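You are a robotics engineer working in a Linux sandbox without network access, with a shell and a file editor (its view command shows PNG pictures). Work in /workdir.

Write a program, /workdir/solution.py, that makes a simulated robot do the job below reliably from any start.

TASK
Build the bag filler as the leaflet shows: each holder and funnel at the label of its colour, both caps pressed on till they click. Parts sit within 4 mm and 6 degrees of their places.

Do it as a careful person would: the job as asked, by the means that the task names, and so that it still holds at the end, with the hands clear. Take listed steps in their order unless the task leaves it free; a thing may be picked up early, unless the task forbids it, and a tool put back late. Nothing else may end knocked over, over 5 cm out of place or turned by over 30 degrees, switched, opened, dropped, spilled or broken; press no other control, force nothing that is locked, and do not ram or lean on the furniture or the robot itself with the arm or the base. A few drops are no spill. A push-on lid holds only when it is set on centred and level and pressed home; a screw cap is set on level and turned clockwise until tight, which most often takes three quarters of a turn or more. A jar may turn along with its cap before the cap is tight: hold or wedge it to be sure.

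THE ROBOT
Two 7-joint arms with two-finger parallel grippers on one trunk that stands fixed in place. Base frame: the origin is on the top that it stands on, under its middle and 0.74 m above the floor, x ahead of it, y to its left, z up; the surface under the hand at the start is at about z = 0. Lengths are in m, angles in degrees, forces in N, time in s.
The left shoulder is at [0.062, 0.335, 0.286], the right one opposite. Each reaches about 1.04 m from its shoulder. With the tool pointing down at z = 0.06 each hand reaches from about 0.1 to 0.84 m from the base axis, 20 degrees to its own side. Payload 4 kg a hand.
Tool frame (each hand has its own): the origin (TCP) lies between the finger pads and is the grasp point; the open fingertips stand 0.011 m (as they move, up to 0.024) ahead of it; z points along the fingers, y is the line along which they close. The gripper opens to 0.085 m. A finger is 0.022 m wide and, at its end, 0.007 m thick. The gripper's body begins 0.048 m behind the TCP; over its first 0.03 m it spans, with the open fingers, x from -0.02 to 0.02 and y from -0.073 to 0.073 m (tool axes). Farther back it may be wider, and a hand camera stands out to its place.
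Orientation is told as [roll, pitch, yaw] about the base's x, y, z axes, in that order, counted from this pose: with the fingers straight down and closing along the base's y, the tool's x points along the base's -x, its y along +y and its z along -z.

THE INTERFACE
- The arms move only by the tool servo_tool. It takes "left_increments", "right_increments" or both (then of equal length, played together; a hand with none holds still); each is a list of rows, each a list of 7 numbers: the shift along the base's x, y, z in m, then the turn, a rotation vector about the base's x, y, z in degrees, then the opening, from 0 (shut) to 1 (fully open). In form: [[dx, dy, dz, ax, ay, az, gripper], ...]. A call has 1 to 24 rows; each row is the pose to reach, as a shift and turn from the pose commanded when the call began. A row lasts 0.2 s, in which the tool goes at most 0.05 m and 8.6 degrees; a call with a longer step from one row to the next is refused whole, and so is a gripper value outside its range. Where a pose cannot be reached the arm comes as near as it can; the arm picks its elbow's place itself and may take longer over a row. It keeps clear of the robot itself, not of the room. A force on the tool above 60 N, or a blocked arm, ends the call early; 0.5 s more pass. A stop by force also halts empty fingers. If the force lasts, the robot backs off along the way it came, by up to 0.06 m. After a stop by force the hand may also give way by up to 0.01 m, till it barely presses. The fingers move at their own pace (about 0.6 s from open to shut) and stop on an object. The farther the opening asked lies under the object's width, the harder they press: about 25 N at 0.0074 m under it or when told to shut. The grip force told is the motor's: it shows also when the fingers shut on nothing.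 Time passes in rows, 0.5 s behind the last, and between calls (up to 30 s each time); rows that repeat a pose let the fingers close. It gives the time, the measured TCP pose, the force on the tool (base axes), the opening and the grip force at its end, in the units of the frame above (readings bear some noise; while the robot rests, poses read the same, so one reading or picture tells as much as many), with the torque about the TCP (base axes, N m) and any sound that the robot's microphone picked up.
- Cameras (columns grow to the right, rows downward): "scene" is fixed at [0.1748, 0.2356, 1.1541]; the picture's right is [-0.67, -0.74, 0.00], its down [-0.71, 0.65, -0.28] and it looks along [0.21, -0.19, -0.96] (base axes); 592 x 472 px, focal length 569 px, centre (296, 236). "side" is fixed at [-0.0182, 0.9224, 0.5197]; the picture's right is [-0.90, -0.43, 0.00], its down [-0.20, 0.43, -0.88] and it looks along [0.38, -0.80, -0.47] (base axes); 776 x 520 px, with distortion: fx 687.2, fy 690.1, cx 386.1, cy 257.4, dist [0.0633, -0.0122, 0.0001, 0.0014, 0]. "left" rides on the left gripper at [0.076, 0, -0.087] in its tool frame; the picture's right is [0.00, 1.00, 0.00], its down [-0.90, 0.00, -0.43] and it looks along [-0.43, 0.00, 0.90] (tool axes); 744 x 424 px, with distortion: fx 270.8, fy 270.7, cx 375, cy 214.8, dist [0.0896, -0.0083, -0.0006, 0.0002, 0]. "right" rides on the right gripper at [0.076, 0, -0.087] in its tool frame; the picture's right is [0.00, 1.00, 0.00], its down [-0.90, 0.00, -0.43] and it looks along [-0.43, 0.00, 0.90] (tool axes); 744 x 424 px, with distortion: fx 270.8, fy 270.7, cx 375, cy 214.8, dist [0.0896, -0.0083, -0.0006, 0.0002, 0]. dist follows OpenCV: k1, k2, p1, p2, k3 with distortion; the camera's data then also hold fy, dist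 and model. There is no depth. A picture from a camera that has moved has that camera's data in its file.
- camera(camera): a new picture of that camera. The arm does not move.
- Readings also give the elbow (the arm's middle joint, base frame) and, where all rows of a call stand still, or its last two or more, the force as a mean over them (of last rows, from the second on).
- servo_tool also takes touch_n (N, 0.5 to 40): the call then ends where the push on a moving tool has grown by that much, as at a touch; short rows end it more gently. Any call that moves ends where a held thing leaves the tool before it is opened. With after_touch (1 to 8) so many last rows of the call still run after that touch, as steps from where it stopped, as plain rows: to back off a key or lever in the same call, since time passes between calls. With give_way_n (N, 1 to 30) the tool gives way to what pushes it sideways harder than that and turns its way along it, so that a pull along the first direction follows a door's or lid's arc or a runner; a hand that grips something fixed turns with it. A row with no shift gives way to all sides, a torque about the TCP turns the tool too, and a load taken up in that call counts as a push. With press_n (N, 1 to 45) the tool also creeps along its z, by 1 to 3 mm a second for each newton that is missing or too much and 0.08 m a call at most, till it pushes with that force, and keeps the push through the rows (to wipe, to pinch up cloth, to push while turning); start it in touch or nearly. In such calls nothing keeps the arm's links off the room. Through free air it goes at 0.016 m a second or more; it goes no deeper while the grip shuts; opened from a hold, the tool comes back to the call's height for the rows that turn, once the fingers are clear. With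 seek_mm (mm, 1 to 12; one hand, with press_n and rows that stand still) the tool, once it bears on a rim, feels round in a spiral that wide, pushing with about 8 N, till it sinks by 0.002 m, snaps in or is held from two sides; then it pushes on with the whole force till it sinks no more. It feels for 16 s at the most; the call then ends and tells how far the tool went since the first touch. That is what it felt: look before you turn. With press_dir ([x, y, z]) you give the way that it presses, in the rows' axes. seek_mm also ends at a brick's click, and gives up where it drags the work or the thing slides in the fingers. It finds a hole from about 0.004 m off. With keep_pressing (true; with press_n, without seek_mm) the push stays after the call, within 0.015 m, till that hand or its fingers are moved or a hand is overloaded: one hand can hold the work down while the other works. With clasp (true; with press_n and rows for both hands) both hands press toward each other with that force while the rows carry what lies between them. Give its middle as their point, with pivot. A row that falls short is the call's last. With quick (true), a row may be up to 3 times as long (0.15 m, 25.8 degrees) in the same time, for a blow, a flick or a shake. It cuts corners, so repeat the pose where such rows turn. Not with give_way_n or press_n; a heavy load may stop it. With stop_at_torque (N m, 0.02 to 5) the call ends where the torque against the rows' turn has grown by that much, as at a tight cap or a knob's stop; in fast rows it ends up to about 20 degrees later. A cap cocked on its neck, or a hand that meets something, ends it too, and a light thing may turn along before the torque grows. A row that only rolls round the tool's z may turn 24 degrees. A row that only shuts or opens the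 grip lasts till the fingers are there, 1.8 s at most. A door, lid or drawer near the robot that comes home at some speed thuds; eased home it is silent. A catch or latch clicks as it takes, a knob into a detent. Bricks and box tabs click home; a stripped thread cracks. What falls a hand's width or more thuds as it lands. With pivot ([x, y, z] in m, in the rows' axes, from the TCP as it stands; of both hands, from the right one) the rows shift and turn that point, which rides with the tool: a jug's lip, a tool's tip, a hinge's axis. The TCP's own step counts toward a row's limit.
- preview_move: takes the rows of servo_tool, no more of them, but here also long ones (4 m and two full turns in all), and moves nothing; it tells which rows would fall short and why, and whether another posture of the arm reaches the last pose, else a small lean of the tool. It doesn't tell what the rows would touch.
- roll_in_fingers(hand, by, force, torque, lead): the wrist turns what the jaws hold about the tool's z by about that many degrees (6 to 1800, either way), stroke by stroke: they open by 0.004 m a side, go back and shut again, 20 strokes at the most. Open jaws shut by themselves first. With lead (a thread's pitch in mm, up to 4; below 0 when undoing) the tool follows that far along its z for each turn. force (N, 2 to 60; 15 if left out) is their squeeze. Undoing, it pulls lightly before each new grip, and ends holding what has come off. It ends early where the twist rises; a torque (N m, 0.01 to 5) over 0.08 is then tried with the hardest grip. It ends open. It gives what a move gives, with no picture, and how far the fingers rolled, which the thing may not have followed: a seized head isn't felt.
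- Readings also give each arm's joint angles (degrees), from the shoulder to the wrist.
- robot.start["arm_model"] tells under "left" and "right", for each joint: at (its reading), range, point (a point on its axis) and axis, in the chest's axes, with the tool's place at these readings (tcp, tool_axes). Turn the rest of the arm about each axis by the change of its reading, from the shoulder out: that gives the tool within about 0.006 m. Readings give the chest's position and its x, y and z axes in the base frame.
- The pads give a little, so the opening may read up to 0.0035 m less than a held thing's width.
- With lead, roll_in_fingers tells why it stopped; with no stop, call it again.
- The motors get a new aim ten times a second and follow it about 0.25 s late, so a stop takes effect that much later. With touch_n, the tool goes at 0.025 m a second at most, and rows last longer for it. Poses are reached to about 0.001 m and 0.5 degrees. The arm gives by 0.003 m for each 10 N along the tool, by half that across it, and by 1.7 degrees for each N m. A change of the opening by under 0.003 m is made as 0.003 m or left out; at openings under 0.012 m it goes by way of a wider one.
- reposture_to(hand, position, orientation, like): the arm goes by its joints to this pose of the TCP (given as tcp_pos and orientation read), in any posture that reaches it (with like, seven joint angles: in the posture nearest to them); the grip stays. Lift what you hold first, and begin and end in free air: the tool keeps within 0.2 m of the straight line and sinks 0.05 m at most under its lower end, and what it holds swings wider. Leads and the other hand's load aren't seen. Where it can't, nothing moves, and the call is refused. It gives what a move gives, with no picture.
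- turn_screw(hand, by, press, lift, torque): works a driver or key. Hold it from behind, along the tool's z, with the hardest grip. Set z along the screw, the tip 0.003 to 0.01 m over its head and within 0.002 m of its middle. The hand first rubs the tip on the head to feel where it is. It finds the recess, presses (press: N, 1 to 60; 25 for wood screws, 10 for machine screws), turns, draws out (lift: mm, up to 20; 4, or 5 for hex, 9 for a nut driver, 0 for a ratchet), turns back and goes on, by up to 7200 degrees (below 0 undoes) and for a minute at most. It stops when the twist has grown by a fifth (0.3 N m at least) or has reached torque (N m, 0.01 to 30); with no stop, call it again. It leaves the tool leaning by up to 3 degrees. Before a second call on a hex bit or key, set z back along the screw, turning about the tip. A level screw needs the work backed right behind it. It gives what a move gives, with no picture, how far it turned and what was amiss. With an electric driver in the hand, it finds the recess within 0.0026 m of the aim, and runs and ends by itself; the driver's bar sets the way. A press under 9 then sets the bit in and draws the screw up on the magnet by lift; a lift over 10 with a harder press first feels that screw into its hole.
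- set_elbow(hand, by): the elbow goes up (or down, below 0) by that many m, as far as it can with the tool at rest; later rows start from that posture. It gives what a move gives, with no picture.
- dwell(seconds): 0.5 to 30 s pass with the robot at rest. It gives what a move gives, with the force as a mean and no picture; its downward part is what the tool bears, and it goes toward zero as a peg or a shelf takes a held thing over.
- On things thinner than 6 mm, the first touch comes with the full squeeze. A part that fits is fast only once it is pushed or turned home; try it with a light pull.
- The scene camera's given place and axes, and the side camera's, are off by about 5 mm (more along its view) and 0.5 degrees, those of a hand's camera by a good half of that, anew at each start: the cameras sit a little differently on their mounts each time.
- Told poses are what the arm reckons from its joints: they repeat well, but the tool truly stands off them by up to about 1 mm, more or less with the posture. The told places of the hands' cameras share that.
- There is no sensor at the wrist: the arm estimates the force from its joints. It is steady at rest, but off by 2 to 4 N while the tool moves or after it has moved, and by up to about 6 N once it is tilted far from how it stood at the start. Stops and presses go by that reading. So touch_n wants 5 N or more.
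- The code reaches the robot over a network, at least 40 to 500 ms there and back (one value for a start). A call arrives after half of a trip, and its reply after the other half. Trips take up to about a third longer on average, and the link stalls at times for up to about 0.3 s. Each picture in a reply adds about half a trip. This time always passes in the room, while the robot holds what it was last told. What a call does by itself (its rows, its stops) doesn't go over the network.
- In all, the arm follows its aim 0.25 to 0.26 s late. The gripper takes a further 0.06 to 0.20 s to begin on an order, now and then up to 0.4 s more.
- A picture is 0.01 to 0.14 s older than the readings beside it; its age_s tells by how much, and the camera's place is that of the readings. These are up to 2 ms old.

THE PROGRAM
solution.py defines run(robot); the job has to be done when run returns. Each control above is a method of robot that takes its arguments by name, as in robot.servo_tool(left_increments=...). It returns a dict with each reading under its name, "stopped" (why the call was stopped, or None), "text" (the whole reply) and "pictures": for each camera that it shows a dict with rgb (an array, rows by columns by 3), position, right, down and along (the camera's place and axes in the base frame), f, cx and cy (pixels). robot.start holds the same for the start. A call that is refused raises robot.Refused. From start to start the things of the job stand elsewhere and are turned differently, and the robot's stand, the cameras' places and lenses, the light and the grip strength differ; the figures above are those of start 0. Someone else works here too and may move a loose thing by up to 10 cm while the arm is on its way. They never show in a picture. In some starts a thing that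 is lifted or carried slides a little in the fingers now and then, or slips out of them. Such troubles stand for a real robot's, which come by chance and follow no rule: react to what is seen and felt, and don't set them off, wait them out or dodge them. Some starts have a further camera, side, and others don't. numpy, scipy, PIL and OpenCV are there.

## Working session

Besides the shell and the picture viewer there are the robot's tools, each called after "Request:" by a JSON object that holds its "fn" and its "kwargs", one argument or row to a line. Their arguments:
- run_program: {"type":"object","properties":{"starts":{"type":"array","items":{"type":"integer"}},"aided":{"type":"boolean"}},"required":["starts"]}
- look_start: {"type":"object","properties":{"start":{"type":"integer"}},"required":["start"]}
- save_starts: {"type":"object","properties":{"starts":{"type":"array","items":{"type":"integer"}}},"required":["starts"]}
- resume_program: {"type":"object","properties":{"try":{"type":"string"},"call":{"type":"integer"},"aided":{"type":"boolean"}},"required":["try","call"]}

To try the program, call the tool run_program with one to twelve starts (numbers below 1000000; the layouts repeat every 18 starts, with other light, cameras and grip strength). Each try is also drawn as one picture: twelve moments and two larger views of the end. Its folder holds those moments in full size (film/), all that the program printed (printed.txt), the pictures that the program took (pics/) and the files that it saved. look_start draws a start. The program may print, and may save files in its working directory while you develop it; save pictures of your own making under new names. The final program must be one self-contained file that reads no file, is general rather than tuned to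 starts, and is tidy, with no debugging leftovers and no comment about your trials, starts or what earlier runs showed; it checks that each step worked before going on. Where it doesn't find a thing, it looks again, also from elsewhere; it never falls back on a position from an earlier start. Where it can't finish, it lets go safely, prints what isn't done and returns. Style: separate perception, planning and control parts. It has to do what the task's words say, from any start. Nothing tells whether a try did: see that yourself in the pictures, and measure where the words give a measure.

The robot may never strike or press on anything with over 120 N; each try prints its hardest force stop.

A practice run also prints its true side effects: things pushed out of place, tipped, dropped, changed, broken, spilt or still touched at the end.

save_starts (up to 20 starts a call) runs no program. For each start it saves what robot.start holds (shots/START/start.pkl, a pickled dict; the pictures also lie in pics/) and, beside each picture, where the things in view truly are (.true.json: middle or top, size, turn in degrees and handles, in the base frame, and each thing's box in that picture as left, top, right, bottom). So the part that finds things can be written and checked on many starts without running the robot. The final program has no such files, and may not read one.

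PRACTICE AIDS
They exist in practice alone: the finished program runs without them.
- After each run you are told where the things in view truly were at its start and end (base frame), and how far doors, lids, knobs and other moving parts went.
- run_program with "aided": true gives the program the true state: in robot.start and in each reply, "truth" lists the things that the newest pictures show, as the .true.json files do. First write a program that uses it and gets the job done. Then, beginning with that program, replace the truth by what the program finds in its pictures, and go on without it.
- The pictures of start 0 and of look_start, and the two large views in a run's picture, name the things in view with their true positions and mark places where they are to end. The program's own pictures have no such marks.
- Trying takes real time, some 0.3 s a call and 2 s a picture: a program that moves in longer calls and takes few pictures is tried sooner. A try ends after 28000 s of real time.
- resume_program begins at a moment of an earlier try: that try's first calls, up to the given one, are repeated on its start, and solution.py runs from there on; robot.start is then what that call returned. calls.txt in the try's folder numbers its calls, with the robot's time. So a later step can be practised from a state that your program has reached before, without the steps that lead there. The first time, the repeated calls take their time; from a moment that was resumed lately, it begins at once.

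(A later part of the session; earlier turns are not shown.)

View /workdir/runs/037_start68/film.png

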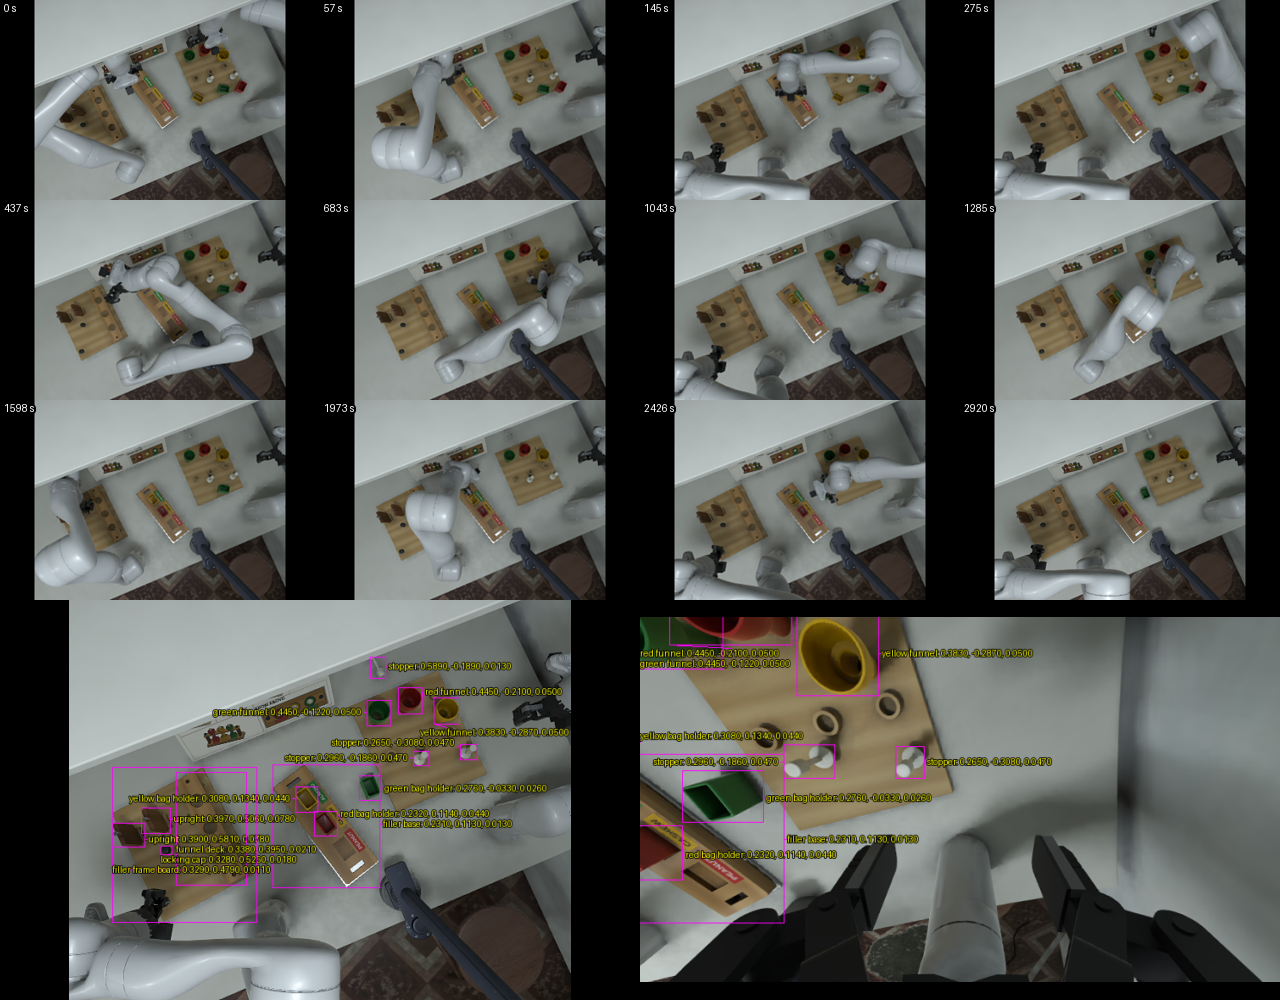

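```bash
cd /workdir; wc -l src/*.py; cmp solution.py /tmp/final_b.py && echo same; cat src/28_find.py
```

```text
   145 src/00_head.py
   106 src/10_shapes.py
    69 src/12_things.py
   169 src/20_view.py
   160 src/24_fit.py
   449 src/28_find.py
    39 src/30_room.py
   295 src/32_scene.py
   342 src/40_kin.py
   364 src/50_plan.py
   201 src/60_hand.py
   422 src/70_job.py
  2761 total
same


# ======================================================================================================
# Perception: finding things
# ======================================================================================================

TABLE_XS, TABLE_YS = np.arange(-0.06, 0.74, 0.004), np.arange(-0.72, 0.96, 0.004)
ANY_HEIGHTS, SIGHT = np.arange(0.015, 0.2, 0.014), 0.5
LIKELY, SURE = 0.42, 0.6


def nearest_views(views, point, count, size=0.03):
    """The views that show the place best: near ones, the newest first among equals, from differing sides."""
    probes = point + size * np.array([X, -X, Y, -Y, 0 * Z])
    rays = np.reshape([view.eye - point for view in views], (-1, 3))
    merits = np.array([view.lookup(view.open_pixels, probes)[1].mean() for view in views]) ** 2
    distances = np.linalg.norm(rays, axis=1)
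    merits *= (distances < SIGHT + size) / np.maximum(distances, 0.15) ** 2 * np.linspace(0.95, 1, len(views))
    chosen = []
    while len(chosen) < count and merits.max(initial=0) > 1:
        best = np.argmax(merits)
        chosen.append(views[best])
        merits *= 1 - np.exp((unit(rays) @ unit(rays[best]) - 1) / 0.03) * 0.8
        merits[best] = 0
    return chosen


def peaks(scores, spacing, least):
    """Indices of the local maxima, the highest first."""
    tops = np.argwhere((scores == ndimage.maximum_filter(scores, spacing)) & (scores > least))
    return [tuple(index) for index in tops[np.argsort(-scores[tuple(tops.T)])]]


def edge_evidence(thing, views, others=()):
    """How much of the thing's edges the views bear out, and how much they should show."""
    earned = possible = 0.0
    for sighting in sightings(thing, views, others):
        weights = np.where(sighting.rim, 1, 0.4) * min(1, 200 / len(sighting)) ** 0.5
        earned, possible = earned + weights @ sighting.agreement(), possible + weights.sum()
    return earned, possible


def in_sight(points, view, thing, others):
    """Which of a thing's points the view shows, past the gripper and the other things."""
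    shown = sample(view.open_pixels, view.project(points)) > 0
    for other in others:
        shown &= other is thing or other.kind in BOARDS or ~other.hides(view.eye, points)
    return shown


def material_share(thing, views, others=()):
    """How much of the thing shows its material, from 0 to 1. In a shadow, white may show as black."""
    core, shares = carry(thing.pose, thing.shape.core), []
    for view in views:
        values = view.material_at(thing.colour, core)[0]
        values += view.material_at("black", core)[0] if thing.colour == "white" else 0
        shares += list(values[in_sight(core, view, thing, others)])
    return np.sum(shares) / (len(shares) + 1)


def mouth_evidence(thing, views, others=()):
    """Above zero where the views show the thing's open end as patchy, below zero where it is as even as a wall."""
    mouth, evidence = carry(thing.pose, thing.kind.mouth), 0.0
    for view in views:
        shown = in_sight(mouth, view, thing, others)
        if shown.mean() > 0.5:
            facing = unit(view.eye - mouth.mean(0)) @ unit(mouth.mean(0) - thing.middle)
            patchiness = np.log(view.lookup(view.rgb, mouth[shown])[0].max(1) + 8.0).std()
            evidence += ramp(facing, 0.25, 0.6) * (patchiness - 0.3)
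    return evidence


def support(thing, views, others=(), known=False):
    """How well the views bear the thing out, from 0 to 1, by its edges and its material.
    For a thing that is known to be about there, clear edges make up for a material that the light has changed."""
    earned, possible = edge_evidence(thing, views, others)
    share = earned / (possible + 3)
    material = ramp(material_share(thing, views, others), 0, 0.3) if thing.colour else 1
    return max(share * material, (share - 0.2) * known)


def merit(thing, views, others=(), upright_first=False):
    """How many edges the thing explains, less a toll for all that it should show."""
    earned, possible = edge_evidence(thing, views, others)
    return earned * (1 + upright_first * np.interp(thing.pose[2, 2], (-1, 0, 1), (-0.12, 0, 0.04))) - 0.35 * possible


def likeliest(things, views, others=(), upright_first=False):
    return max(things, key=lambda thing: merit(thing, views, others, upright_first))


def right_way_round(thing, views, belief, others):
    """The thing itself, or the thing flipped if the views show its open end elsewhere."""
    def worth(way):
        return merit(way, views, others) + 200 * mouth_evidence(way, views, others) + 8 * (way is thing)

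    if not thing.kind.flips:
        return thing
    return max([thing] + [fit(way, views, belief, others) for way in thing.flipped()], key=worth)


def flat_guesses(kind, height, views, count=3):
    """Poses at which the outline of a flat thing's top, at that height, lies on edges; the best first."""
    ground = ground_grid(TABLE_XS, TABLE_YS, height)
    evidence, counts = np.zeros((DIRECTIONS, *ground.shape[:2]), np.float32), np.full(ground.shape[:2], 0.3, np.float32)
    for view in views:
        pixels = view.project(ground)
        shown = (sample(view.open_pixels, pixels) > 0) & (np.linalg.norm(ground - view.eye, axis=2) < SIGHT)
        along_x, along_y = (slope[shown] for slope in np.gradient(pixels, axis=(0, 1)))
        for index, angle in enumerate(np.pi * np.arange(DIRECTIONS) / DIRECTIONS):
            normals = (np.cos(angle) * along_y - np.sin(angle) * along_x)[:, ::-1] * [1, -1]
            evidence[index][shown] += layer_values(view, direction_of(normals), pixels[shown])
        counts += shown
    border = int(np.linalg.norm(kind.shape.high[:2]) / 0.004) + 2
    evidence = np.pad((evidence / counts).astype(np.uint16), ((0, 0), (border, border), (border, border)))
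    top = kind.shape.bodies[0].rings[-1, 0]
    rim = np.flatnonzero((np.abs(kind.shape.points[:, 2] - top) < 1e-4) & (kind.shape.printed | kind.shape.creased))
    rim, yaws = rim[::len(rim) // 120 + 1], np.arange(0, kind.period, 1.5)
    scores = np.zeros((len(yaws), *counts.shape), np.uint16)
    for score, yaw in zip(scores, yaws):
        cells = np.round(carry(turn(Z, yaw), kind.shape.points[rim]) / 0.004).astype(int) + border
        for (row, column, _), index in zip(cells, direction_of(carry(turn(Z, yaw + 90), kind.shape.tangents[rim]))):
            score += evidence[index, row:row + len(TABLE_XS), column:column + len(TABLE_YS)]
    best = scores.max(0)
    return [shift(TABLE_XS[row], TABLE_YS[column], height - top) @ turn(Z, yaws[scores[:, row, column].argmax()])
            for row, column in peaks(best, 9, 0.6 * best.max())[:count]]


def layer_values(view, layers, pixels):
    """For each pixel place, the value in its own layer of the view."""
    rows, columns = view.rgb.shape[:2]
    stacked = np.stack([pixels[..., 0], np.clip(pixels[..., 1], 0, rows - 1) + layers * rows], -1)
    return sample(view.layers.reshape(-1, columns), stacked)


def unexplained_pixels(view, known):
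    """A mask of the pixels that show neither the gripper nor a known thing that stands up from the table."""
    mask = view.open_pixels.copy()
    for thing in known:
        pixels = view.project(carry(thing.pose, thing.shape.points[::3]))
        pixels = pixels[view.framed(pixels, -150)]
        if thing.kind not in (*BOARDS, BASE, DECK) and len(pixels) > 2:
            cv2.fillConvexPoly(mask, cv2.convexHull(pixels.astype(np.int32)), 0)
    return cv2.erode(mask, np.ones((3, 3)))


def material_places(kind, material, heights, views, known, room):
    """Places where the views agree on the material and no known thing accounts for it; the best first."""
    found, masks = [], [unexplained_pixels(view, known) for view in views]
    for height in heights:
        ground = ground_grid(TABLE_XS, TABLE_YS, height)
        sums, counts = np.zeros(ground.shape[:2]), np.full(ground.shape[:2], 0.5)
        for view, mask in zip(views, masks):
            pixels = view.project(ground)
            shown = (sample(mask, pixels) > 0) & (np.linalg.norm(ground - view.eye, axis=2) < SIGHT)
            sums += sample(view.layers[DIRECTIONS + MATERIALS.index(material)], pixels) / 255 * shown
            counts += shown
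        shares = ramp(sums / counts, 0.2, 1) * room.has_table_at(ground)
        spread = np.clip(kind.shape.high[0] / 0.007, 1.5, 3)
        scores = ndimage.gaussian_filter(shares, spread) - 0.8 * ndimage.gaussian_filter(shares, 4 * spread)
        found += [(scores[index], ground[index]) for index in peaks(scores, 7, 0.04)]
    places = []
    for _, place in sorted(found, key=itemgetter(0), reverse=True):
        if all(np.linalg.norm((place - other) * [1, 1, 0.25]) > 0.018 for other in places):
            places.append(place)
    return places


def accounts_for(thing, place):
    """Whether the place lies in the thing or, if that is the leaflet, behind it."""
    local = carry(inverse(thing.pose), place)
    if thing.kind is LEAFLET:
        local[2] = max(local[2], 0)
    return thing.kind not in BOARDS and ((local > thing.shape.low - 0.004) & (local < thing.shape.high + 0.004)).all()


def scan(thing, views, shifts):
    """The best of the shifts for a thing whose turn is about right, and its score."""
    scores, weight = np.zeros(len(shifts)), 0.3
    core = carry(thing.pose, thing.shape.core[::2])
    for sighting in sightings(thing, views, gap=5.0, least=5):
        view, normals = sighting.view, sighting.in_picture()[1]
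        places, layers = carry(sighting.thing.pose, sighting.points), direction_of(normals)
        weights = np.where(sighting.rim, 1, 0.4)
        weights /= weights.sum()
        if thing.colour:
            places = np.vstack([places, core])
            layers = np.r_[layers, [DIRECTIONS + MATERIALS.index(thing.colour)] * len(core)]
            weights = np.r_[weights, [0.4 / len(core)] * len(core)]
        moved = view.project(places + 0.001 * np.vstack([np.zeros(3), np.eye(3)])[:, None]).astype(np.float32)
        pixels = moved[0] + np.tensordot(shifts.astype(np.float32) * 1000, moved[1:] - moved[0], 1)
        scores, weight = scores + layer_values(view, layers, pixels) @ weights / 255, weight + 1
    return scores.max() / weight, shift(*shifts[scores.argmax()]) @ thing.pose


def floor_heights(place, known):
    """The heights at which something near the place may stand: the table's, a board's, or either."""
    beyond = min([np.max(np.abs(carry(inverse(board.pose), place)[:2]) - board.shape.high[:2])
                  for board in known if board.kind in BOARDS], default=0.0)
    return [height for height, possible in ((0.0, beyond > -0.02), (BOARD_TOP, beyond < 0.03)) if possible]


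def resting_guesses(kind, place, heights):
    """The poses in which a thing of the kind may rest with its middle or, lying long, either end over the place."""
    for tip in kind.tips:
        standing = abs(tip[2, 2]) > 0.9
        yaws = np.arange(0, kind.period or 1, 12) if standing else np.arange(0, 360, 15)
        offsets = (0,) if standing or kind.may_lean else (-0.02, 0.02)
        for yaw, offset, height in itertools.product(yaws, offsets, heights):
            yield shift(*place[:2], height) @ turn(Z, yaw) @ shift(*offset * tip[:2, 2]) @ kind.shape.resting(tip)


def tumbled_guesses(kind, place):
    """Poses of a thing of the kind, turned in every way, with its middle or, if it is long, either end at the place."""
    for tilt, spin in itertools.product(range(0, 91 if kind.flips else 181, 18), range(0, kind.period or 1, 22)):
        yaws = np.linspace(0, 360, int(20 * np.sin(np.radians(tilt))) + 1, endpoint=False)
        for yaw, offset in itertools.product(yaws, (0,) if kind.may_lean else (-0.018, 0.018)):
            yield shift(*place) @ turn(Z, yaw) @ turn(Y, tilt) @ turn(Z, spin) @ shift(*offset * Z - kind.shape.middle)


def leaned(thing, views):
    """The thing, tipped step by step for as long as it then fits the views better."""
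    shifts = cube_of_shifts(0.002, 0.002)
    score, pose = scan(thing, views, shifts)
    for degrees in (9, 9, 5):
        tipped = [thing.at(pose).turned(degrees * axis) for axis in np.vstack([np.eye(3), -np.eye(3)])]
        score, pose = max([(score, pose)] + [scan(other, views, shifts) for other in tipped], key=itemgetter(0))
    return thing.at(pose)


def promising(things, views, shifts, count):
    """The best few of many guesses for one thing, each shifted to where it fits best, and each pointing its own way."""
    rough, chosen = sorted((scan(thing, views, shifts) for thing in things), key=itemgetter(0), reverse=True), []
    for score, pose in rough:
        if len(chosen) < count and score > max(0.75 * rough[0][0], 0.3) and all(
                angle_between(pose[:3, 2], other.pose[:3, 2]) > 25 for other in chosen):
            chosen.append(things[0].at(pose))
    return chosen


def resting_near(kind, colour, place, views, known, reach=0.024):
    """Poses in which the views may show a thing of that kind near the place, on the table or a board."""
    guesses = [Thing(kind, pose, colour) for pose in resting_guesses(kind, place, floor_heights(place, known))]
    things = promising(guesses, views[:4], square_of_shifts(X, Y, reach, 0.003), 6)
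    things += [leaned(thing, views[:4]) for thing in things if kind.may_lean and thing.pose[2, 2] > -0.5]
    return [fit(thing, views, others=known) for thing in things]


def tumbled_near(kind, colour, place, views, known):
    """Poses in which the views may show a thing of that kind near the place, whatever holds it up."""
    guesses = [Thing(kind, pose, colour) for pose in tumbled_guesses(kind, place)]
    things = [leaned(thing, views[:4]) for thing in promising(guesses, views[:4], cube_of_shifts(0.0175, 0.0035), 8)]
    return [fit(way, views, others=known, reaches=WIDE) for thing in things for way in (thing, *thing.flipped())]


def find_loose(kind, colour, count, views, known, room, anyhow=False):
    """Up to that many things of a kind that are not among the known ones; if asked, also ones that have tumbled."""
    found = []
    searches = [(resting_near, kind.seen_at, 4 * count + 3), (tumbled_near, ANY_HEIGHTS, 3)]
    for poses_near, heights, tries in searches[:1 + anyhow]:
        for place in material_places(kind, colour, heights, views, known, room):
            sure = [thing for score, thing in found if score > SURE]
            if len(sure) >= count or not tries:
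                break
            if not any(accounts_for(thing, place) for thing in known + sure):
                tries, near = tries - 1, nearest_views(views, place, 6)
                things = near and poses_near(kind, colour, place, near, known + sure)
                thing = things and likeliest(things, near, known + sure, upright_first=True)
                if thing and room.has_table_at(thing.middle) \
                        and not any(accounts_for(other, thing.middle) for other in known + sure):
                    found.append((support(thing, near, known + sure), thing))
                    thing.doubted = found[-1][0] < SURE or poses_near is tumbled_near
    things = []
    for score, thing in sorted(found, key=itemgetter(0), reverse=True):
        if score > LIKELY and not any(accounts_for(other, thing.middle) for other in things):
            things.append(thing)
    return things[:count]


def find_leaflet(views, room):
    """The leaflet, which leans against the back wall."""
    leaning = turn(Z, -90) @ LEAFLET.shape.resting(LEAFLET.tips[0])
    shifts, things = square_of_shifts(X, Y, 0.015, 0.003), []
    for y in np.arange(-0.2, 0.45, 0.025):
        thing = Thing(LEAFLET, shift(room.back - 0.1, y) @ leaning)
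        things.append(thing.at(scan(thing, views, shifts)[1]))
    return fit(likeliest(things, views), views, FLAT)


def label_colours(base, views):
    """The colours of the base's labels, in the order of its stations, and how clearly they show, from 0 to 1."""
    patch = square_of_shifts(3 * X, Y, 0.008, 0.002)
    points = carry(base.pose, [label.middle + label.rings[0, 0] * Z + patch for label in LABELS])
    shares = {}
    for colour in COLOURS:
        values, shown = np.array([view.material_at(colour, points) for view in views]).swapaxes(0, 1)
        shares[colour] = (values * shown).sum((0, 2)) / (shown.sum((0, 2)) + 1)
    return max(((np.mean([shares[colour][station] for station, colour in enumerate(order)]), order)
                for order in itertools.permutations(COLOURS)), key=itemgetter(0))


def find_base(views):
    """The base, told from other outlines by its labels; None if it doesn't show."""
    guesses = [Thing(BASE, pose @ turn(Z, yaw)) for pose in flat_guesses(BASE, 0.026, views) for yaw in (0, 180)]
    clearness = [label_colours(guess, views)[0] for guess in guesses]
    if max(clearness, default=0) < 0.3:
        return None
    pose = fit(guesses[np.argmax(clearness)], views, FLAT, reaches=WIDE).pose
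    return Thing(BASE, shift(*pose[:2, 3]) @ turn(Z, heading(pose[:, 0])))


def find_boards(views, known):
    """The boards on which the parts are laid out. Their outlines are alike, so they are chosen as a pair."""
    guesses = [[fit(Thing(kind, pose), views, FLAT, known) for pose in flat_guesses(kind, BOARD_TOP, views, 5)]
               for kind in BOARDS]
    merits = {board: merit(board, views, known) for board in itertools.chain(*guesses)}
    pairs = [(a, b) for a, b in itertools.product(*guesses) if np.linalg.norm(a.middle - b.middle) > 0.25]
    return max(pairs, key=lambda pair: merits[pair[0]] + merits[pair[1]], default=())


def straight_edges(view):
    """The long straight edges in a view, each as the pair of rays to its ends."""
    intrinsics = np.column_stack([np.diag([*view.focal, 0])[:, :2], [*view.centre, 1]])
    grey = cv2.undistort(cv2.cvtColor(view.rgb, cv2.COLOR_RGB2GRAY), intrinsics, np.asarray(view.lens))
    found = cv2.createLineSegmentDetector().detect(grey)[0]
    ends = np.reshape([] if found is None else found, (-1, 2, 2))
    ends = ends[np.linalg.norm(ends[:, 0] - ends[:, 1], axis=1) > 50]
    return np.insert((ends - view.centre) / view.focal, 2, 1, axis=2) @ view.pose[:3, :3].T


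def crossed_edges(views):
    """The lines in the room, as pairs of ends, where a straight edge of one view may be one of another."""
    lines, edges = [np.zeros((0, 2, 3))], {view: straight_edges(view) for view in views}
    for first, second in itertools.permutations(views, 2):
        planes = unit(np.cross(edges[second][:, 0], edges[second][:, 1]))
        slopes = np.einsum("aei,bi->abe", edges[first], planes)
        depths = (planes @ (second.eye - first.eye))[:, None] / np.where(slopes == 0, 1e-9, slopes)
        ends = first.eye + depths[..., None] * edges[first][:, None]
        near = np.linalg.norm(ends[:, :, None] - np.array([first.eye, second.eye])[:, None], axis=-1) < SIGHT
        sound = (np.abs(slopes) > 0.1) & (depths > 0) & (np.abs(ends[..., 2] - 0.08) < 0.085) & near.all(2)
        lines.append(ends[sound.all(2)])
    return np.vstack(lines)


def unexplained_lines(views, known, room, count):
    """Long straight edges in the room that the views agree on and no known thing accounts for; the best first."""
    lines = crossed_edges(views)
    lengths = np.linalg.norm(lines[:, 1] - lines[:, 0], axis=1)
    lines = lines[(lengths > 0.06) & (lengths < 0.32) & room.has_table_at(lines.mean(1))]
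    points = np.linspace(lines[:, 0], lines[:, 1], 12, axis=1)
    depths = np.max([thing.shape.depth(carry(inverse(thing.pose), points)) for thing in known], axis=0)
    points = points[(depths > -0.002).mean(1) < 0.4]
    lengths = np.linalg.norm(points[:, -1] - points[:, 0], axis=1)
    sums, counts = np.zeros(len(points)), np.full(len(points), 18.0)
    for view in views:
        pixels = view.project(points)
        shown = (sample(view.open_pixels, pixels) > 0) & (np.linalg.norm(points - view.eye, axis=2) < SIGHT)
        normals = np.gradient(pixels, axis=1)[..., ::-1] * [1, -1]
        sums, counts = sums + (layer_values(view, direction_of(normals), pixels) * shown).sum(1), counts + shown.sum(1)
    chosen = []
    for line in points[np.argsort(-sums / counts * lengths ** 0.25)[:400]]:
        asides = (np.linalg.norm(np.cross(line - other[0], unit(other[-1] - other[0])), axis=1) for other in chosen)
        if len(chosen) < count and all(aside.max() > 0.012 for aside in asides):
            chosen.append(line)
    return chosen


def decks_along(line, views):
    """The poses that fit the views best for a deck that has one of its long upper edges on the line."""
    along = unit(line[-1] - line[0])
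    across = unit(np.cross(Z, along))
    on_line = frame(along, across, np.cross(along, across), line.mean(0))
    play = max(DECK.shape.high[0] - np.linalg.norm(line[-1] - line[0]) / 2, 0) + 0.006
    slides, shifts = np.arange(0.02 - play, 0.02 + play, 0.04), np.arange(-0.02, 0.021, 0.002)[:, None] * along
    guesses = [Thing(DECK, on_line @ turn(X, roll) @ shift(slide, side * DECK.shape.high[1], -DECK.shape.high[2]))
               for side in (-1, 1) for roll in range(-84, 85, 12) for slide in slides]
    scanned = sorted((scan(guess, views, shifts) for guess in guesses), key=itemgetter(0))
    return [Thing(DECK, pose) for _, pose in scanned[-2:]]


def find_deck(views, known, room, anyhow=False):
    """The deck, on its risers or wherever else it lies flat or, if asked, leans; None if it doesn't show."""
    def near(deck):
        return nearest_views(views, deck.middle, 6, 0.1)

    def best(guesses):
        decks = [fit(deck, near(deck), others=known, reaches=WIDE) for deck in guesses]
        decks = [deck for deck in decks if support(deck, near(deck), known) > LIKELY and room.has_table_at(deck.middle)
                 and not any(accounts_for(thing, deck.middle) for thing in known)]
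        return sorted(decks, key=lambda deck: merit(deck, near(deck), known))[-1:]

    decks = best(Thing(DECK, pose) for height in DECK.seen_at for pose in flat_guesses(DECK, height, views))
    if anyhow and not any(support(deck, near(deck), known) > SURE for deck in decks):
        decks = best(decks + [deck for line in unexplained_lines(views, known, room, 8)
                              for deck in decks_along(line, nearest_views(views, line.mean(0), 3, 0.1))])
        for deck in decks:
            deck.doubted = True
    return next(iter(decks), None)


def landmark_equations(thing, view, others, reach):
    """For a thing that the view shows well near its pose: its edges' misses in pixels, their weights, and how they
    depend on the thing's pose, on the camera's and on the joints' angles. None if it doesn't show well."""
    if np.linalg.norm(thing.middle - view.eye) > SIGHT or len(Sighting(view, thing, others)) < 40:
        return None
    seen = fit(thing.at(scan(thing, [view], square_of_shifts(X, Y, reach, 0.0015))[1]), [view], ROUGHLY_FLAT, others)
    if support(seen, [view], others) < 0.55:
        return None
    sighting = Sighting(view, seen, others)
    misses, weights, slopes, places = sighting.equations(2)
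    _, (pivots,), (axes,) = view.calibration.arm.chain(view.posture)
    return (misses + (slopes * (places - carry(thing.pose, sighting.points))).sum(1),
            weights * min(1, 60 / len(sighting)) ** 0.5, moments(slopes, places, thing.pose[:3, 3]),
            -moments(slopes, places, view.eye) @ np.kron(np.eye(2), view.pose[:3, :3]),
            -np.column_stack([moments(slopes, places, pivot)[:, 3:] @ axis for pivot, axis in zip(pivots, axes)]))


def stands_flat(thing):
    """Whether the thing stands upright on the table or a board."""
    return thing.pose[2, 2] > 0.9999 and min(abs(thing.pose[2, 3] - height) for height in (0, BOARD_TOP)) < 0.0002


def calibrate(things, views, reaches):
    """Moves the things and sets the arms' errors till all views, each a little off by itself, agree on the things."""
    arms = list(dict.fromkeys(view.calibration for view in views))
    rests = [thing.pose for thing in things]
    beliefs = {**{thing: FLAT if stands_flat(thing) else LOOSE for thing in things},
               **dict.fromkeys(arms, ARM_BELIEF), **dict.fromkeys(views, VIEW_BELIEF)}
    ends = np.cumsum([len(belief) for belief in beliefs.values()])
    spans = dict(zip(beliefs, map(slice, [0, *ends], ends)))
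    for reach in reaches:
        offsets = [step_between(rest, thing.pose) for rest, thing in zip(rests, things)] + [arm.errors for arm in arms]
        matrix = block_diag(*beliefs.values())
        vector = -matrix @ np.concatenate([*offsets, np.zeros(6 * len(views))])
        for thing, view in itertools.product(things, views):
            equations = landmark_equations(thing, view, [other for other in things if other is not thing], reach)
            if equations:
                misses, weights, by_thing, by_camera, by_joints = equations
                rows, columns = np.hstack([by_thing, by_camera, by_camera, by_joints]), \
                    np.r_[spans[thing], spans[view], spans[view.calibration]]
                matrix[np.ix_(columns, columns)] += (rows.T * weights) @ rows
                vector[columns] += (rows.T * weights) @ misses
        steps = np.linalg.solve(matrix, vector)
        for thing in things:
            thing.pose = nudged(thing.pose, steps[spans[thing]])
        for arm in arms:
            arm.errors = arm.errors + steps[spans[arm]]
        for view in views:
            view.correct()
```

```bash
cd /workdir; cat src/32_scene.py
```

```text
# ======================================================================================================
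# Perception: the state of the job
# ======================================================================================================

RESTING = stiffness((0.01, 0.01, 0.0002, 0.3, 0.3, 10))
STANDING = stiffness((0.005, 0.005, 0.0002, 0.1, 0.1, 2))
SET_DOWN = stiffness((0.003, 0.003, 0.001, 2, 2, 3))
DOUBTFUL = 0.27
SEATED_METRES, SEATED_DEGREES = 0.003, 4.0
LARGEST_FIRST = DECK, UPRIGHT, FUNNEL, HOLDER, CAP, STOPPER


@dataclass(eq=False)
class Slot:
    """A place in the filler: its pose on the base, how far its part goes in and, for a stopper, its funnel's slot.
    A part that has to be pressed home is let go that much short of its place."""
    name: str
    kind: Kind
    colour: str
    pose: np.ndarray
    depth: float
    host: "Slot" = None
    short: float = 0.0

    def takes(self, thing):
        return (thing.kind, thing.colour) == (self.kind, self.colour)


def leaflet_steps(colours):
    """The slots, step by step as the leaflet fills them, for labels of these colours."""
    stations = [(x / 1000, colour) for x, colour in zip(STATIONS, colours)]
    ends = [(x / 1000, name) for x, name in zip(ENDS, ("first", "second"))]
    holders = [Slot(f"{colour} holder", HOLDER, colour, shift(x, 0, 0.018), 0.008) for x, colour in stations]
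    uprights = [Slot(f"{name} upright", UPRIGHT, "brown", shift(x, 0, 0.006), 0.02) for x, name in ends]
    deck = Slot("deck", DECK, "", shift(z=0.124), 0.022)
    caps = [Slot(f"{name} cap", CAP, "black", shift(x, 0, 0.134), 0.007, short=0.005) for x, name in ends]
    funnels = [Slot(f"{colour} funnel", FUNNEL, colour, shift(x, 0, 0.09), 0.044) for x, colour in stations]
    stoppers = [Slot(f"stopper of the {funnel.name}", STOPPER, "white", funnel.pose @ shift(z=0.031), 0.016, funnel)
                for funnel in funnels]
    return [holders, uprights, [deck], caps, funnels, stoppers]


def spins(kind):
    """The turns about its own axis that leave a thing looking the same."""
    return np.array([turn(Z, degrees) for degrees in range(0, 360, kind.period or 15)])


def misfit(thing, pose):
    """How far the thing is from a pose, in m and in degrees, whatever its spin."""
    local = inverse(pose) @ thing.pose
    period = thing.kind.period
    spin = abs((heading(local[:, 0]) + period / 2) % period - period / 2) if period else 0
    return np.linalg.norm(thing.middle - carry(pose, thing.shape.middle)), max(angle_between(local[:3, 2], Z), spin)


def rested(thing):
    """The thing set level, and down on the table or a board, where it nearly is so."""
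    lean = angle_between(thing.pose[:3, 2], Z)
    if lean < 4 and np.ptp(thing.shape.corners[:, :2] @ thing.pose[2, :2]) < 0.005:
        thing.pose = thing.turned(lean * unit(np.cross(thing.pose[:3, 2], Z))).pose
    lowest = carry(thing.pose, thing.shape.corners)[:, 2].min()
    drop = min(lowest, lowest - BOARD_TOP, key=abs)
    if abs(drop) < 0.003:
        thing.pose = shift(z=-drop) @ thing.pose
    return thing


def followed(thing, views, belief, others, reach=0.006):
    """The thing as the views show it near its pose, and how well they bear it out."""
    shifted = thing.at(scan(thing, views, square_of_shifts(X, Y, reach, 0.001))[1])
    guesses = [fit(guess, views, belief, others, (4, 3, 2, 2), thing.pose) for guess in (thing.at(thing.pose), shifted)]
    seen = likeliest(guesses, views, others)
    return support(seen, views, others, known=True), seen


def seen_in_hand(thing, view, downs):
    """The held thing as the view shows it: as it was gripped, else slid along one of the downs, else turned too."""
    axes, pads = view.tool[:3, :3], shift(*view.tool[:3, 3])
    across = axes[:, 1]

    def slid(direction, distance):
        along = unit(direction - across * (direction @ across))
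        ways = np.column_stack([np.cross(across, along), across, along])
        belief = stiffness((0.00007, 0.001, 0.002, 0.2, 0.2, 0.2), ways)
        return fit(thing.at(shift(*distance * along) @ thing.pose), [view], belief, reaches=(3, 2, 2))

    shifts = square_of_shifts(axes[:, 0], axes[:, 2], 0.018, 0.001)
    pivoting = stiffness((0.005, 0.001, 0.003, 0.4, 4, 0.4), axes)
    turned = sorted((scan(thing.at(pads @ turn(across, pitch) @ inverse(pads) @ thing.pose), [view], shifts)
                     for pitch in range(-40, 41, 4)), key=itemgetter(0))[-3:]
    rivals = {0.0: [slid(np.cross(across, thing.middle - view.eye), distance) for distance in (-0.001, 0, 0.001)],
              0.05: [slid(down, distance) for down in downs for distance in np.arange(0.003, 0.02, 0.002)],
              0.22: [fit(thing.at(pose), [view], pivoting) for _, pose in turned]}
    best = {doubt: likeliest(guesses, [view]) for doubt, guesses in rivals.items()}
    return best[max(best, key=lambda doubt: max(support(best[doubt], [view]) - doubt, DOUBTFUL))]


class Scene:
    """Where everything is, as far as the pictures have shown it."""

    def __init__(self, room, base, views):
        self.room, self.base = room, base
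        self.steps = leaflet_steps(label_colours(base, views)[1])
        self.slots = [slot for step in self.steps for slot in step]
        self.fixtures = [*find_boards(views, [base]), find_leaflet(views, room)]
        self.loose, self.seated, self.alarms = [], {}, Counter()

    @property
    def things(self):
        return [self.base, *self.fixtures, *self.loose, *self.seated.values()]

    @property
    def filler(self):
        """The base and the parts seated on it, as one thing."""
        return replace(self.base, riders=tuple(Thing(slot.kind, slot.pose, slot.colour) for slot in self.seated))

    def others(self, thing):
        return [other for other in self.things if other is not thing]

    def part_in(self, slot):
        return Thing(slot.kind, self.base.pose @ slot.pose, slot.colour)

    def move_base(self, pose):
        for part in self.seated.values():
            part.pose = pose @ inverse(self.base.pose) @ part.pose
        self.base.pose = pose

    def open_slots(self):
        """The empty slots of the first step that has any."""
        return next(filter(None, ([slot for slot in step if slot not in self.seated] for step in self.steps)), [])

    def next_parts(self):
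        """Pairs of a loose thing and an open slot that takes it."""
        return [(thing, slot) for slot in self.open_slots() for thing in self.loose if slot.takes(thing)]

    def forget_next_parts(self):
        self.forget([thing for thing, _ in self.next_parts()])

    def missing(self):
        """How many parts of each kind and colour are neither in their slots nor known elsewhere."""
        wanted = Counter((slot.kind, slot.colour) for slot in self.slots if slot not in self.seated)
        return wanted - Counter((thing.kind, thing.colour) for thing in self.loose)

    def unseen(self):
        """The space in which the missing parts may be: on the table or on the filler. A deck may lean on anything."""
        heights = [(UPRIGHT if kind is DECK else kind).shape.high[2] for kind, _ in self.missing()]
        if not heights:
            return []
        top = max([BASE.shape.high[2]] + [slot.pose[2, 3] + slot.kind.shape.high[2] for slot in self.seated])
        on_filler = box((-0.17, 0.17), (-0.06, 0.06), (0, top + 0.04)).moved(self.base.pose)
        return [*self.room.unseen(max(heights)), on_filler]

    def is_gone(self, thing, views):
        """Whether the views show the thing's place well, and not the thing."""
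        views, others = nearest_views(views, thing.middle, 4), self.others(thing)
        if edge_evidence(thing, views, others)[1] < 25 or support(thing, views, others) > DOUBTFUL:
            return False
        return followed(thing, views, RESTING, others, 0.003)[0] < LIKELY

    def shows(self, thing, view, belief, least=LIKELY, hiding=()):
        """The thing as the view shows it near its pose; None if it isn't there, or seems another way round."""
        others = [*self.others(thing), *hiding]
        score, seen = followed(thing, [view], belief, others)
        if score > least and (thing.examined or right_way_round(seen, [view], belief, others) is seen):
            return seen
        return None

    def still_has(self, thing, view, reach, least=LIKELY):
        """Whether the view shows the loose thing that near its pose. It then takes the new pose."""
        seen = self.shows(thing, view, RESTING, least)
        if seen is None or misfit(seen, thing.pose)[0] > reach:
            return False
        thing.pose = seen.pose
        return True

    def goal(self, slot):
        """The slot's part where it is to be let go."""
        return Thing(slot.kind, shift(z=slot.short) @ self.base.pose @ slot.pose, slot.colour)

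    def locate(self, slot, view, held, least):
        """The slot's goal, going by the view of the whole filler or of the slot's host; None if neither shows."""
        score, filler = followed(self.filler, [view], STANDING, [*self.fixtures, *self.loose, held])
        if score > LIKELY:
            self.move_base(filler.pose)
        host = slot.host and self.shows(self.seated[slot.host], view, STANDING, hiding=[held])
        if host:
            return self.goal(slot).at(levelled(host.pose @ inverse(slot.host.pose) @ slot.pose))
        return self.goal(slot) if score > least else None

    def is_in(self, thing, slot):
        metres, degrees = misfit(thing, self.part_in(slot).pose)
        most_degrees = SEATED_DEGREES * (2 if slot.short else 1)
        return slot.takes(thing) and metres < SEATED_METRES + slot.short and degrees < most_degrees

    def sits_in(self, thing, slot, view):
        """Whether the view shows the thing, which was just set there, in the slot."""
        seen = self.shows(thing, view, SET_DOWN)
        thing.pose = (seen or thing).pose
        return seen is not None and self.is_in(thing, slot)

    def seat(self, thing, slot):
        self.loose.remove(thing)
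        self.seated[slot] = replace(self.part_in(slot), examined=thing.examined)

    def awaits_review(self):
        """Whether a step is complete whose parts have not all been examined in their slots."""
        return any(all(slot in self.seated for slot in step) and not all(self.seated[slot].examined for slot in step)
                   for step in self.steps)

    def seen_about(self, part, views):
        """The part as the views show it at about its pose, however it leans."""
        views, others = nearest_views(views, part.middle, 6), self.others(part)
        guesses = [fit(guess, views, LOOSE, others, WIDE) for guess in (part.at(part.pose), leaned(part, views[:4]))]
        return likeliest([fit(part.at(part.pose), views, SET_DOWN, others, (3, 2, 2)), *guesses], views, others)

    def review(self, views):
        """Takes back, as loose and in doubt, each newly seated part that the views don't show right in its slot."""
        self.move_base(fit(self.base.at(self.base.pose), views, STANDING, self.others(self.base)).pose)
        for slot, part in list(self.seated.items()):
            seen, part.examined = part if part.examined else self.seen_about(part, views), True
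            if seen is not part and not self.is_in(seen, slot):
                del self.seated[slot]
                self.loose.append(replace(seen, doubted=True))

    def refit(self, views):
        """Sets the poses right after a calibration, and seeks again the parts that were missing or in doubt."""
        self.loose = [thing for thing in self.loose if not thing.doubted]
        for thing in self.loose:
            rested(fit(thing, nearest_views(views, thing.middle, 6), others=self.things))
        self.fixtures = [*find_boards(views, [self.base, *self.loose]), fit(self.fixtures[-1], views, FLAT)]
        self.revise(views, anyhow=False)

    def revise(self, views, anyhow=True):
        """Forgets the parts that the views show to be gone, and looks in them for all that are missing.
        The deck comes first: as long as it isn't found, it may be what hides the others."""
        if self.base.doubted or self.is_gone(self.base, views):
            base = find_base(views)
            self.base.doubted = base is None
            self.move_base((base or self.base).pose)
        for kinds in (LARGEST_FIRST[:1], LARGEST_FIRST[1:]):
            if not self.missing()[DECK, ""]:
                self.forget([thing for thing in self.things if thing.kind in kinds and self.is_gone(thing, views)])
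            for kind, colour in [sort for kind in kinds for sort in self.missing() if sort[0] is kind]:
                self.seek(kind, colour, views, anyhow)
        for part in self.seated.values():
            part.doubted = False

    def forget(self, things):
        self.loose = [thing for thing in self.loose if thing not in things]
        self.seated = {slot: part for slot, part in self.seated.items() if part not in things}

    def seek(self, kind, colour, views, anyhow):
        """Looks for the missing parts of one sort: if asked, in their slots and however they have tumbled."""
        for slot in self.slots if anyhow else []:
            if slot not in self.seated and (slot.kind, slot.colour) == (kind, colour) and self.missing()[kind, colour]:
                self.find_at(slot, views)
        count = self.missing()[kind, colour]
        if count:
            found = [find_deck(views, self.things, self.room, anyhow)] if kind is DECK else \
                find_loose(kind, colour, count, views, self.things, self.room, anyhow)
            self.loose += [rested(thing) for thing in found if thing]

    def find_at(self, slot, views):
        """Looks for a missing part that has fallen into its slot, or nearly so."""
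        goal = self.goal(slot)
        views = nearest_views(views, goal.middle, 6)
        if views and not any(accounts_for(thing, goal.middle) for thing in self.loose):
            thing = self.seen_about(goal, views)
            if support(thing, views, self.things) > LIKELY:
                self.loose.append(replace(thing, doubted=True))

    def notice(self, view, but=None):
        """Doubts the parts that the view doesn't show in their places, each twice at most; whether there are any."""
        gone = [thing for thing in (*self.loose, *self.seated.values()) if thing is not but and self.alarms[thing] < 2
                and np.linalg.norm(thing.middle - view.eye) < 0.36 and self.is_gone(thing, [view])]
        self.alarms.update(gone)
        for thing in gone:
            thing.doubted = True
        return bool(gone)

    def identify(self, thing, views):
        """Works out anew, from close views, how a loose thing rests. It is forgotten if they don't show it."""
        others, seen = self.others(thing), thing
        if views:
            guesses = [fit(thing.at(thing.pose), views, others=others, reaches=WIDE)]
            if thing.colour:
                guesses += resting_near(thing.kind, thing.colour, thing.middle, views, others, 0.012)
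                if max(support(guess, views, others) for guess in guesses) < SURE:
                    guesses += tumbled_near(thing.kind, thing.colour, thing.middle, views, others)
            seen = right_way_round(likeliest(guesses, views, others), views, LOOSE, others)
        thing.pose, thing.examined, thing.doubted = rested(seen).pose, True, False
        if support(seen, views, others) < LIKELY or not self.room.has_table_at(seen.middle):
            self.loose.remove(thing)
```

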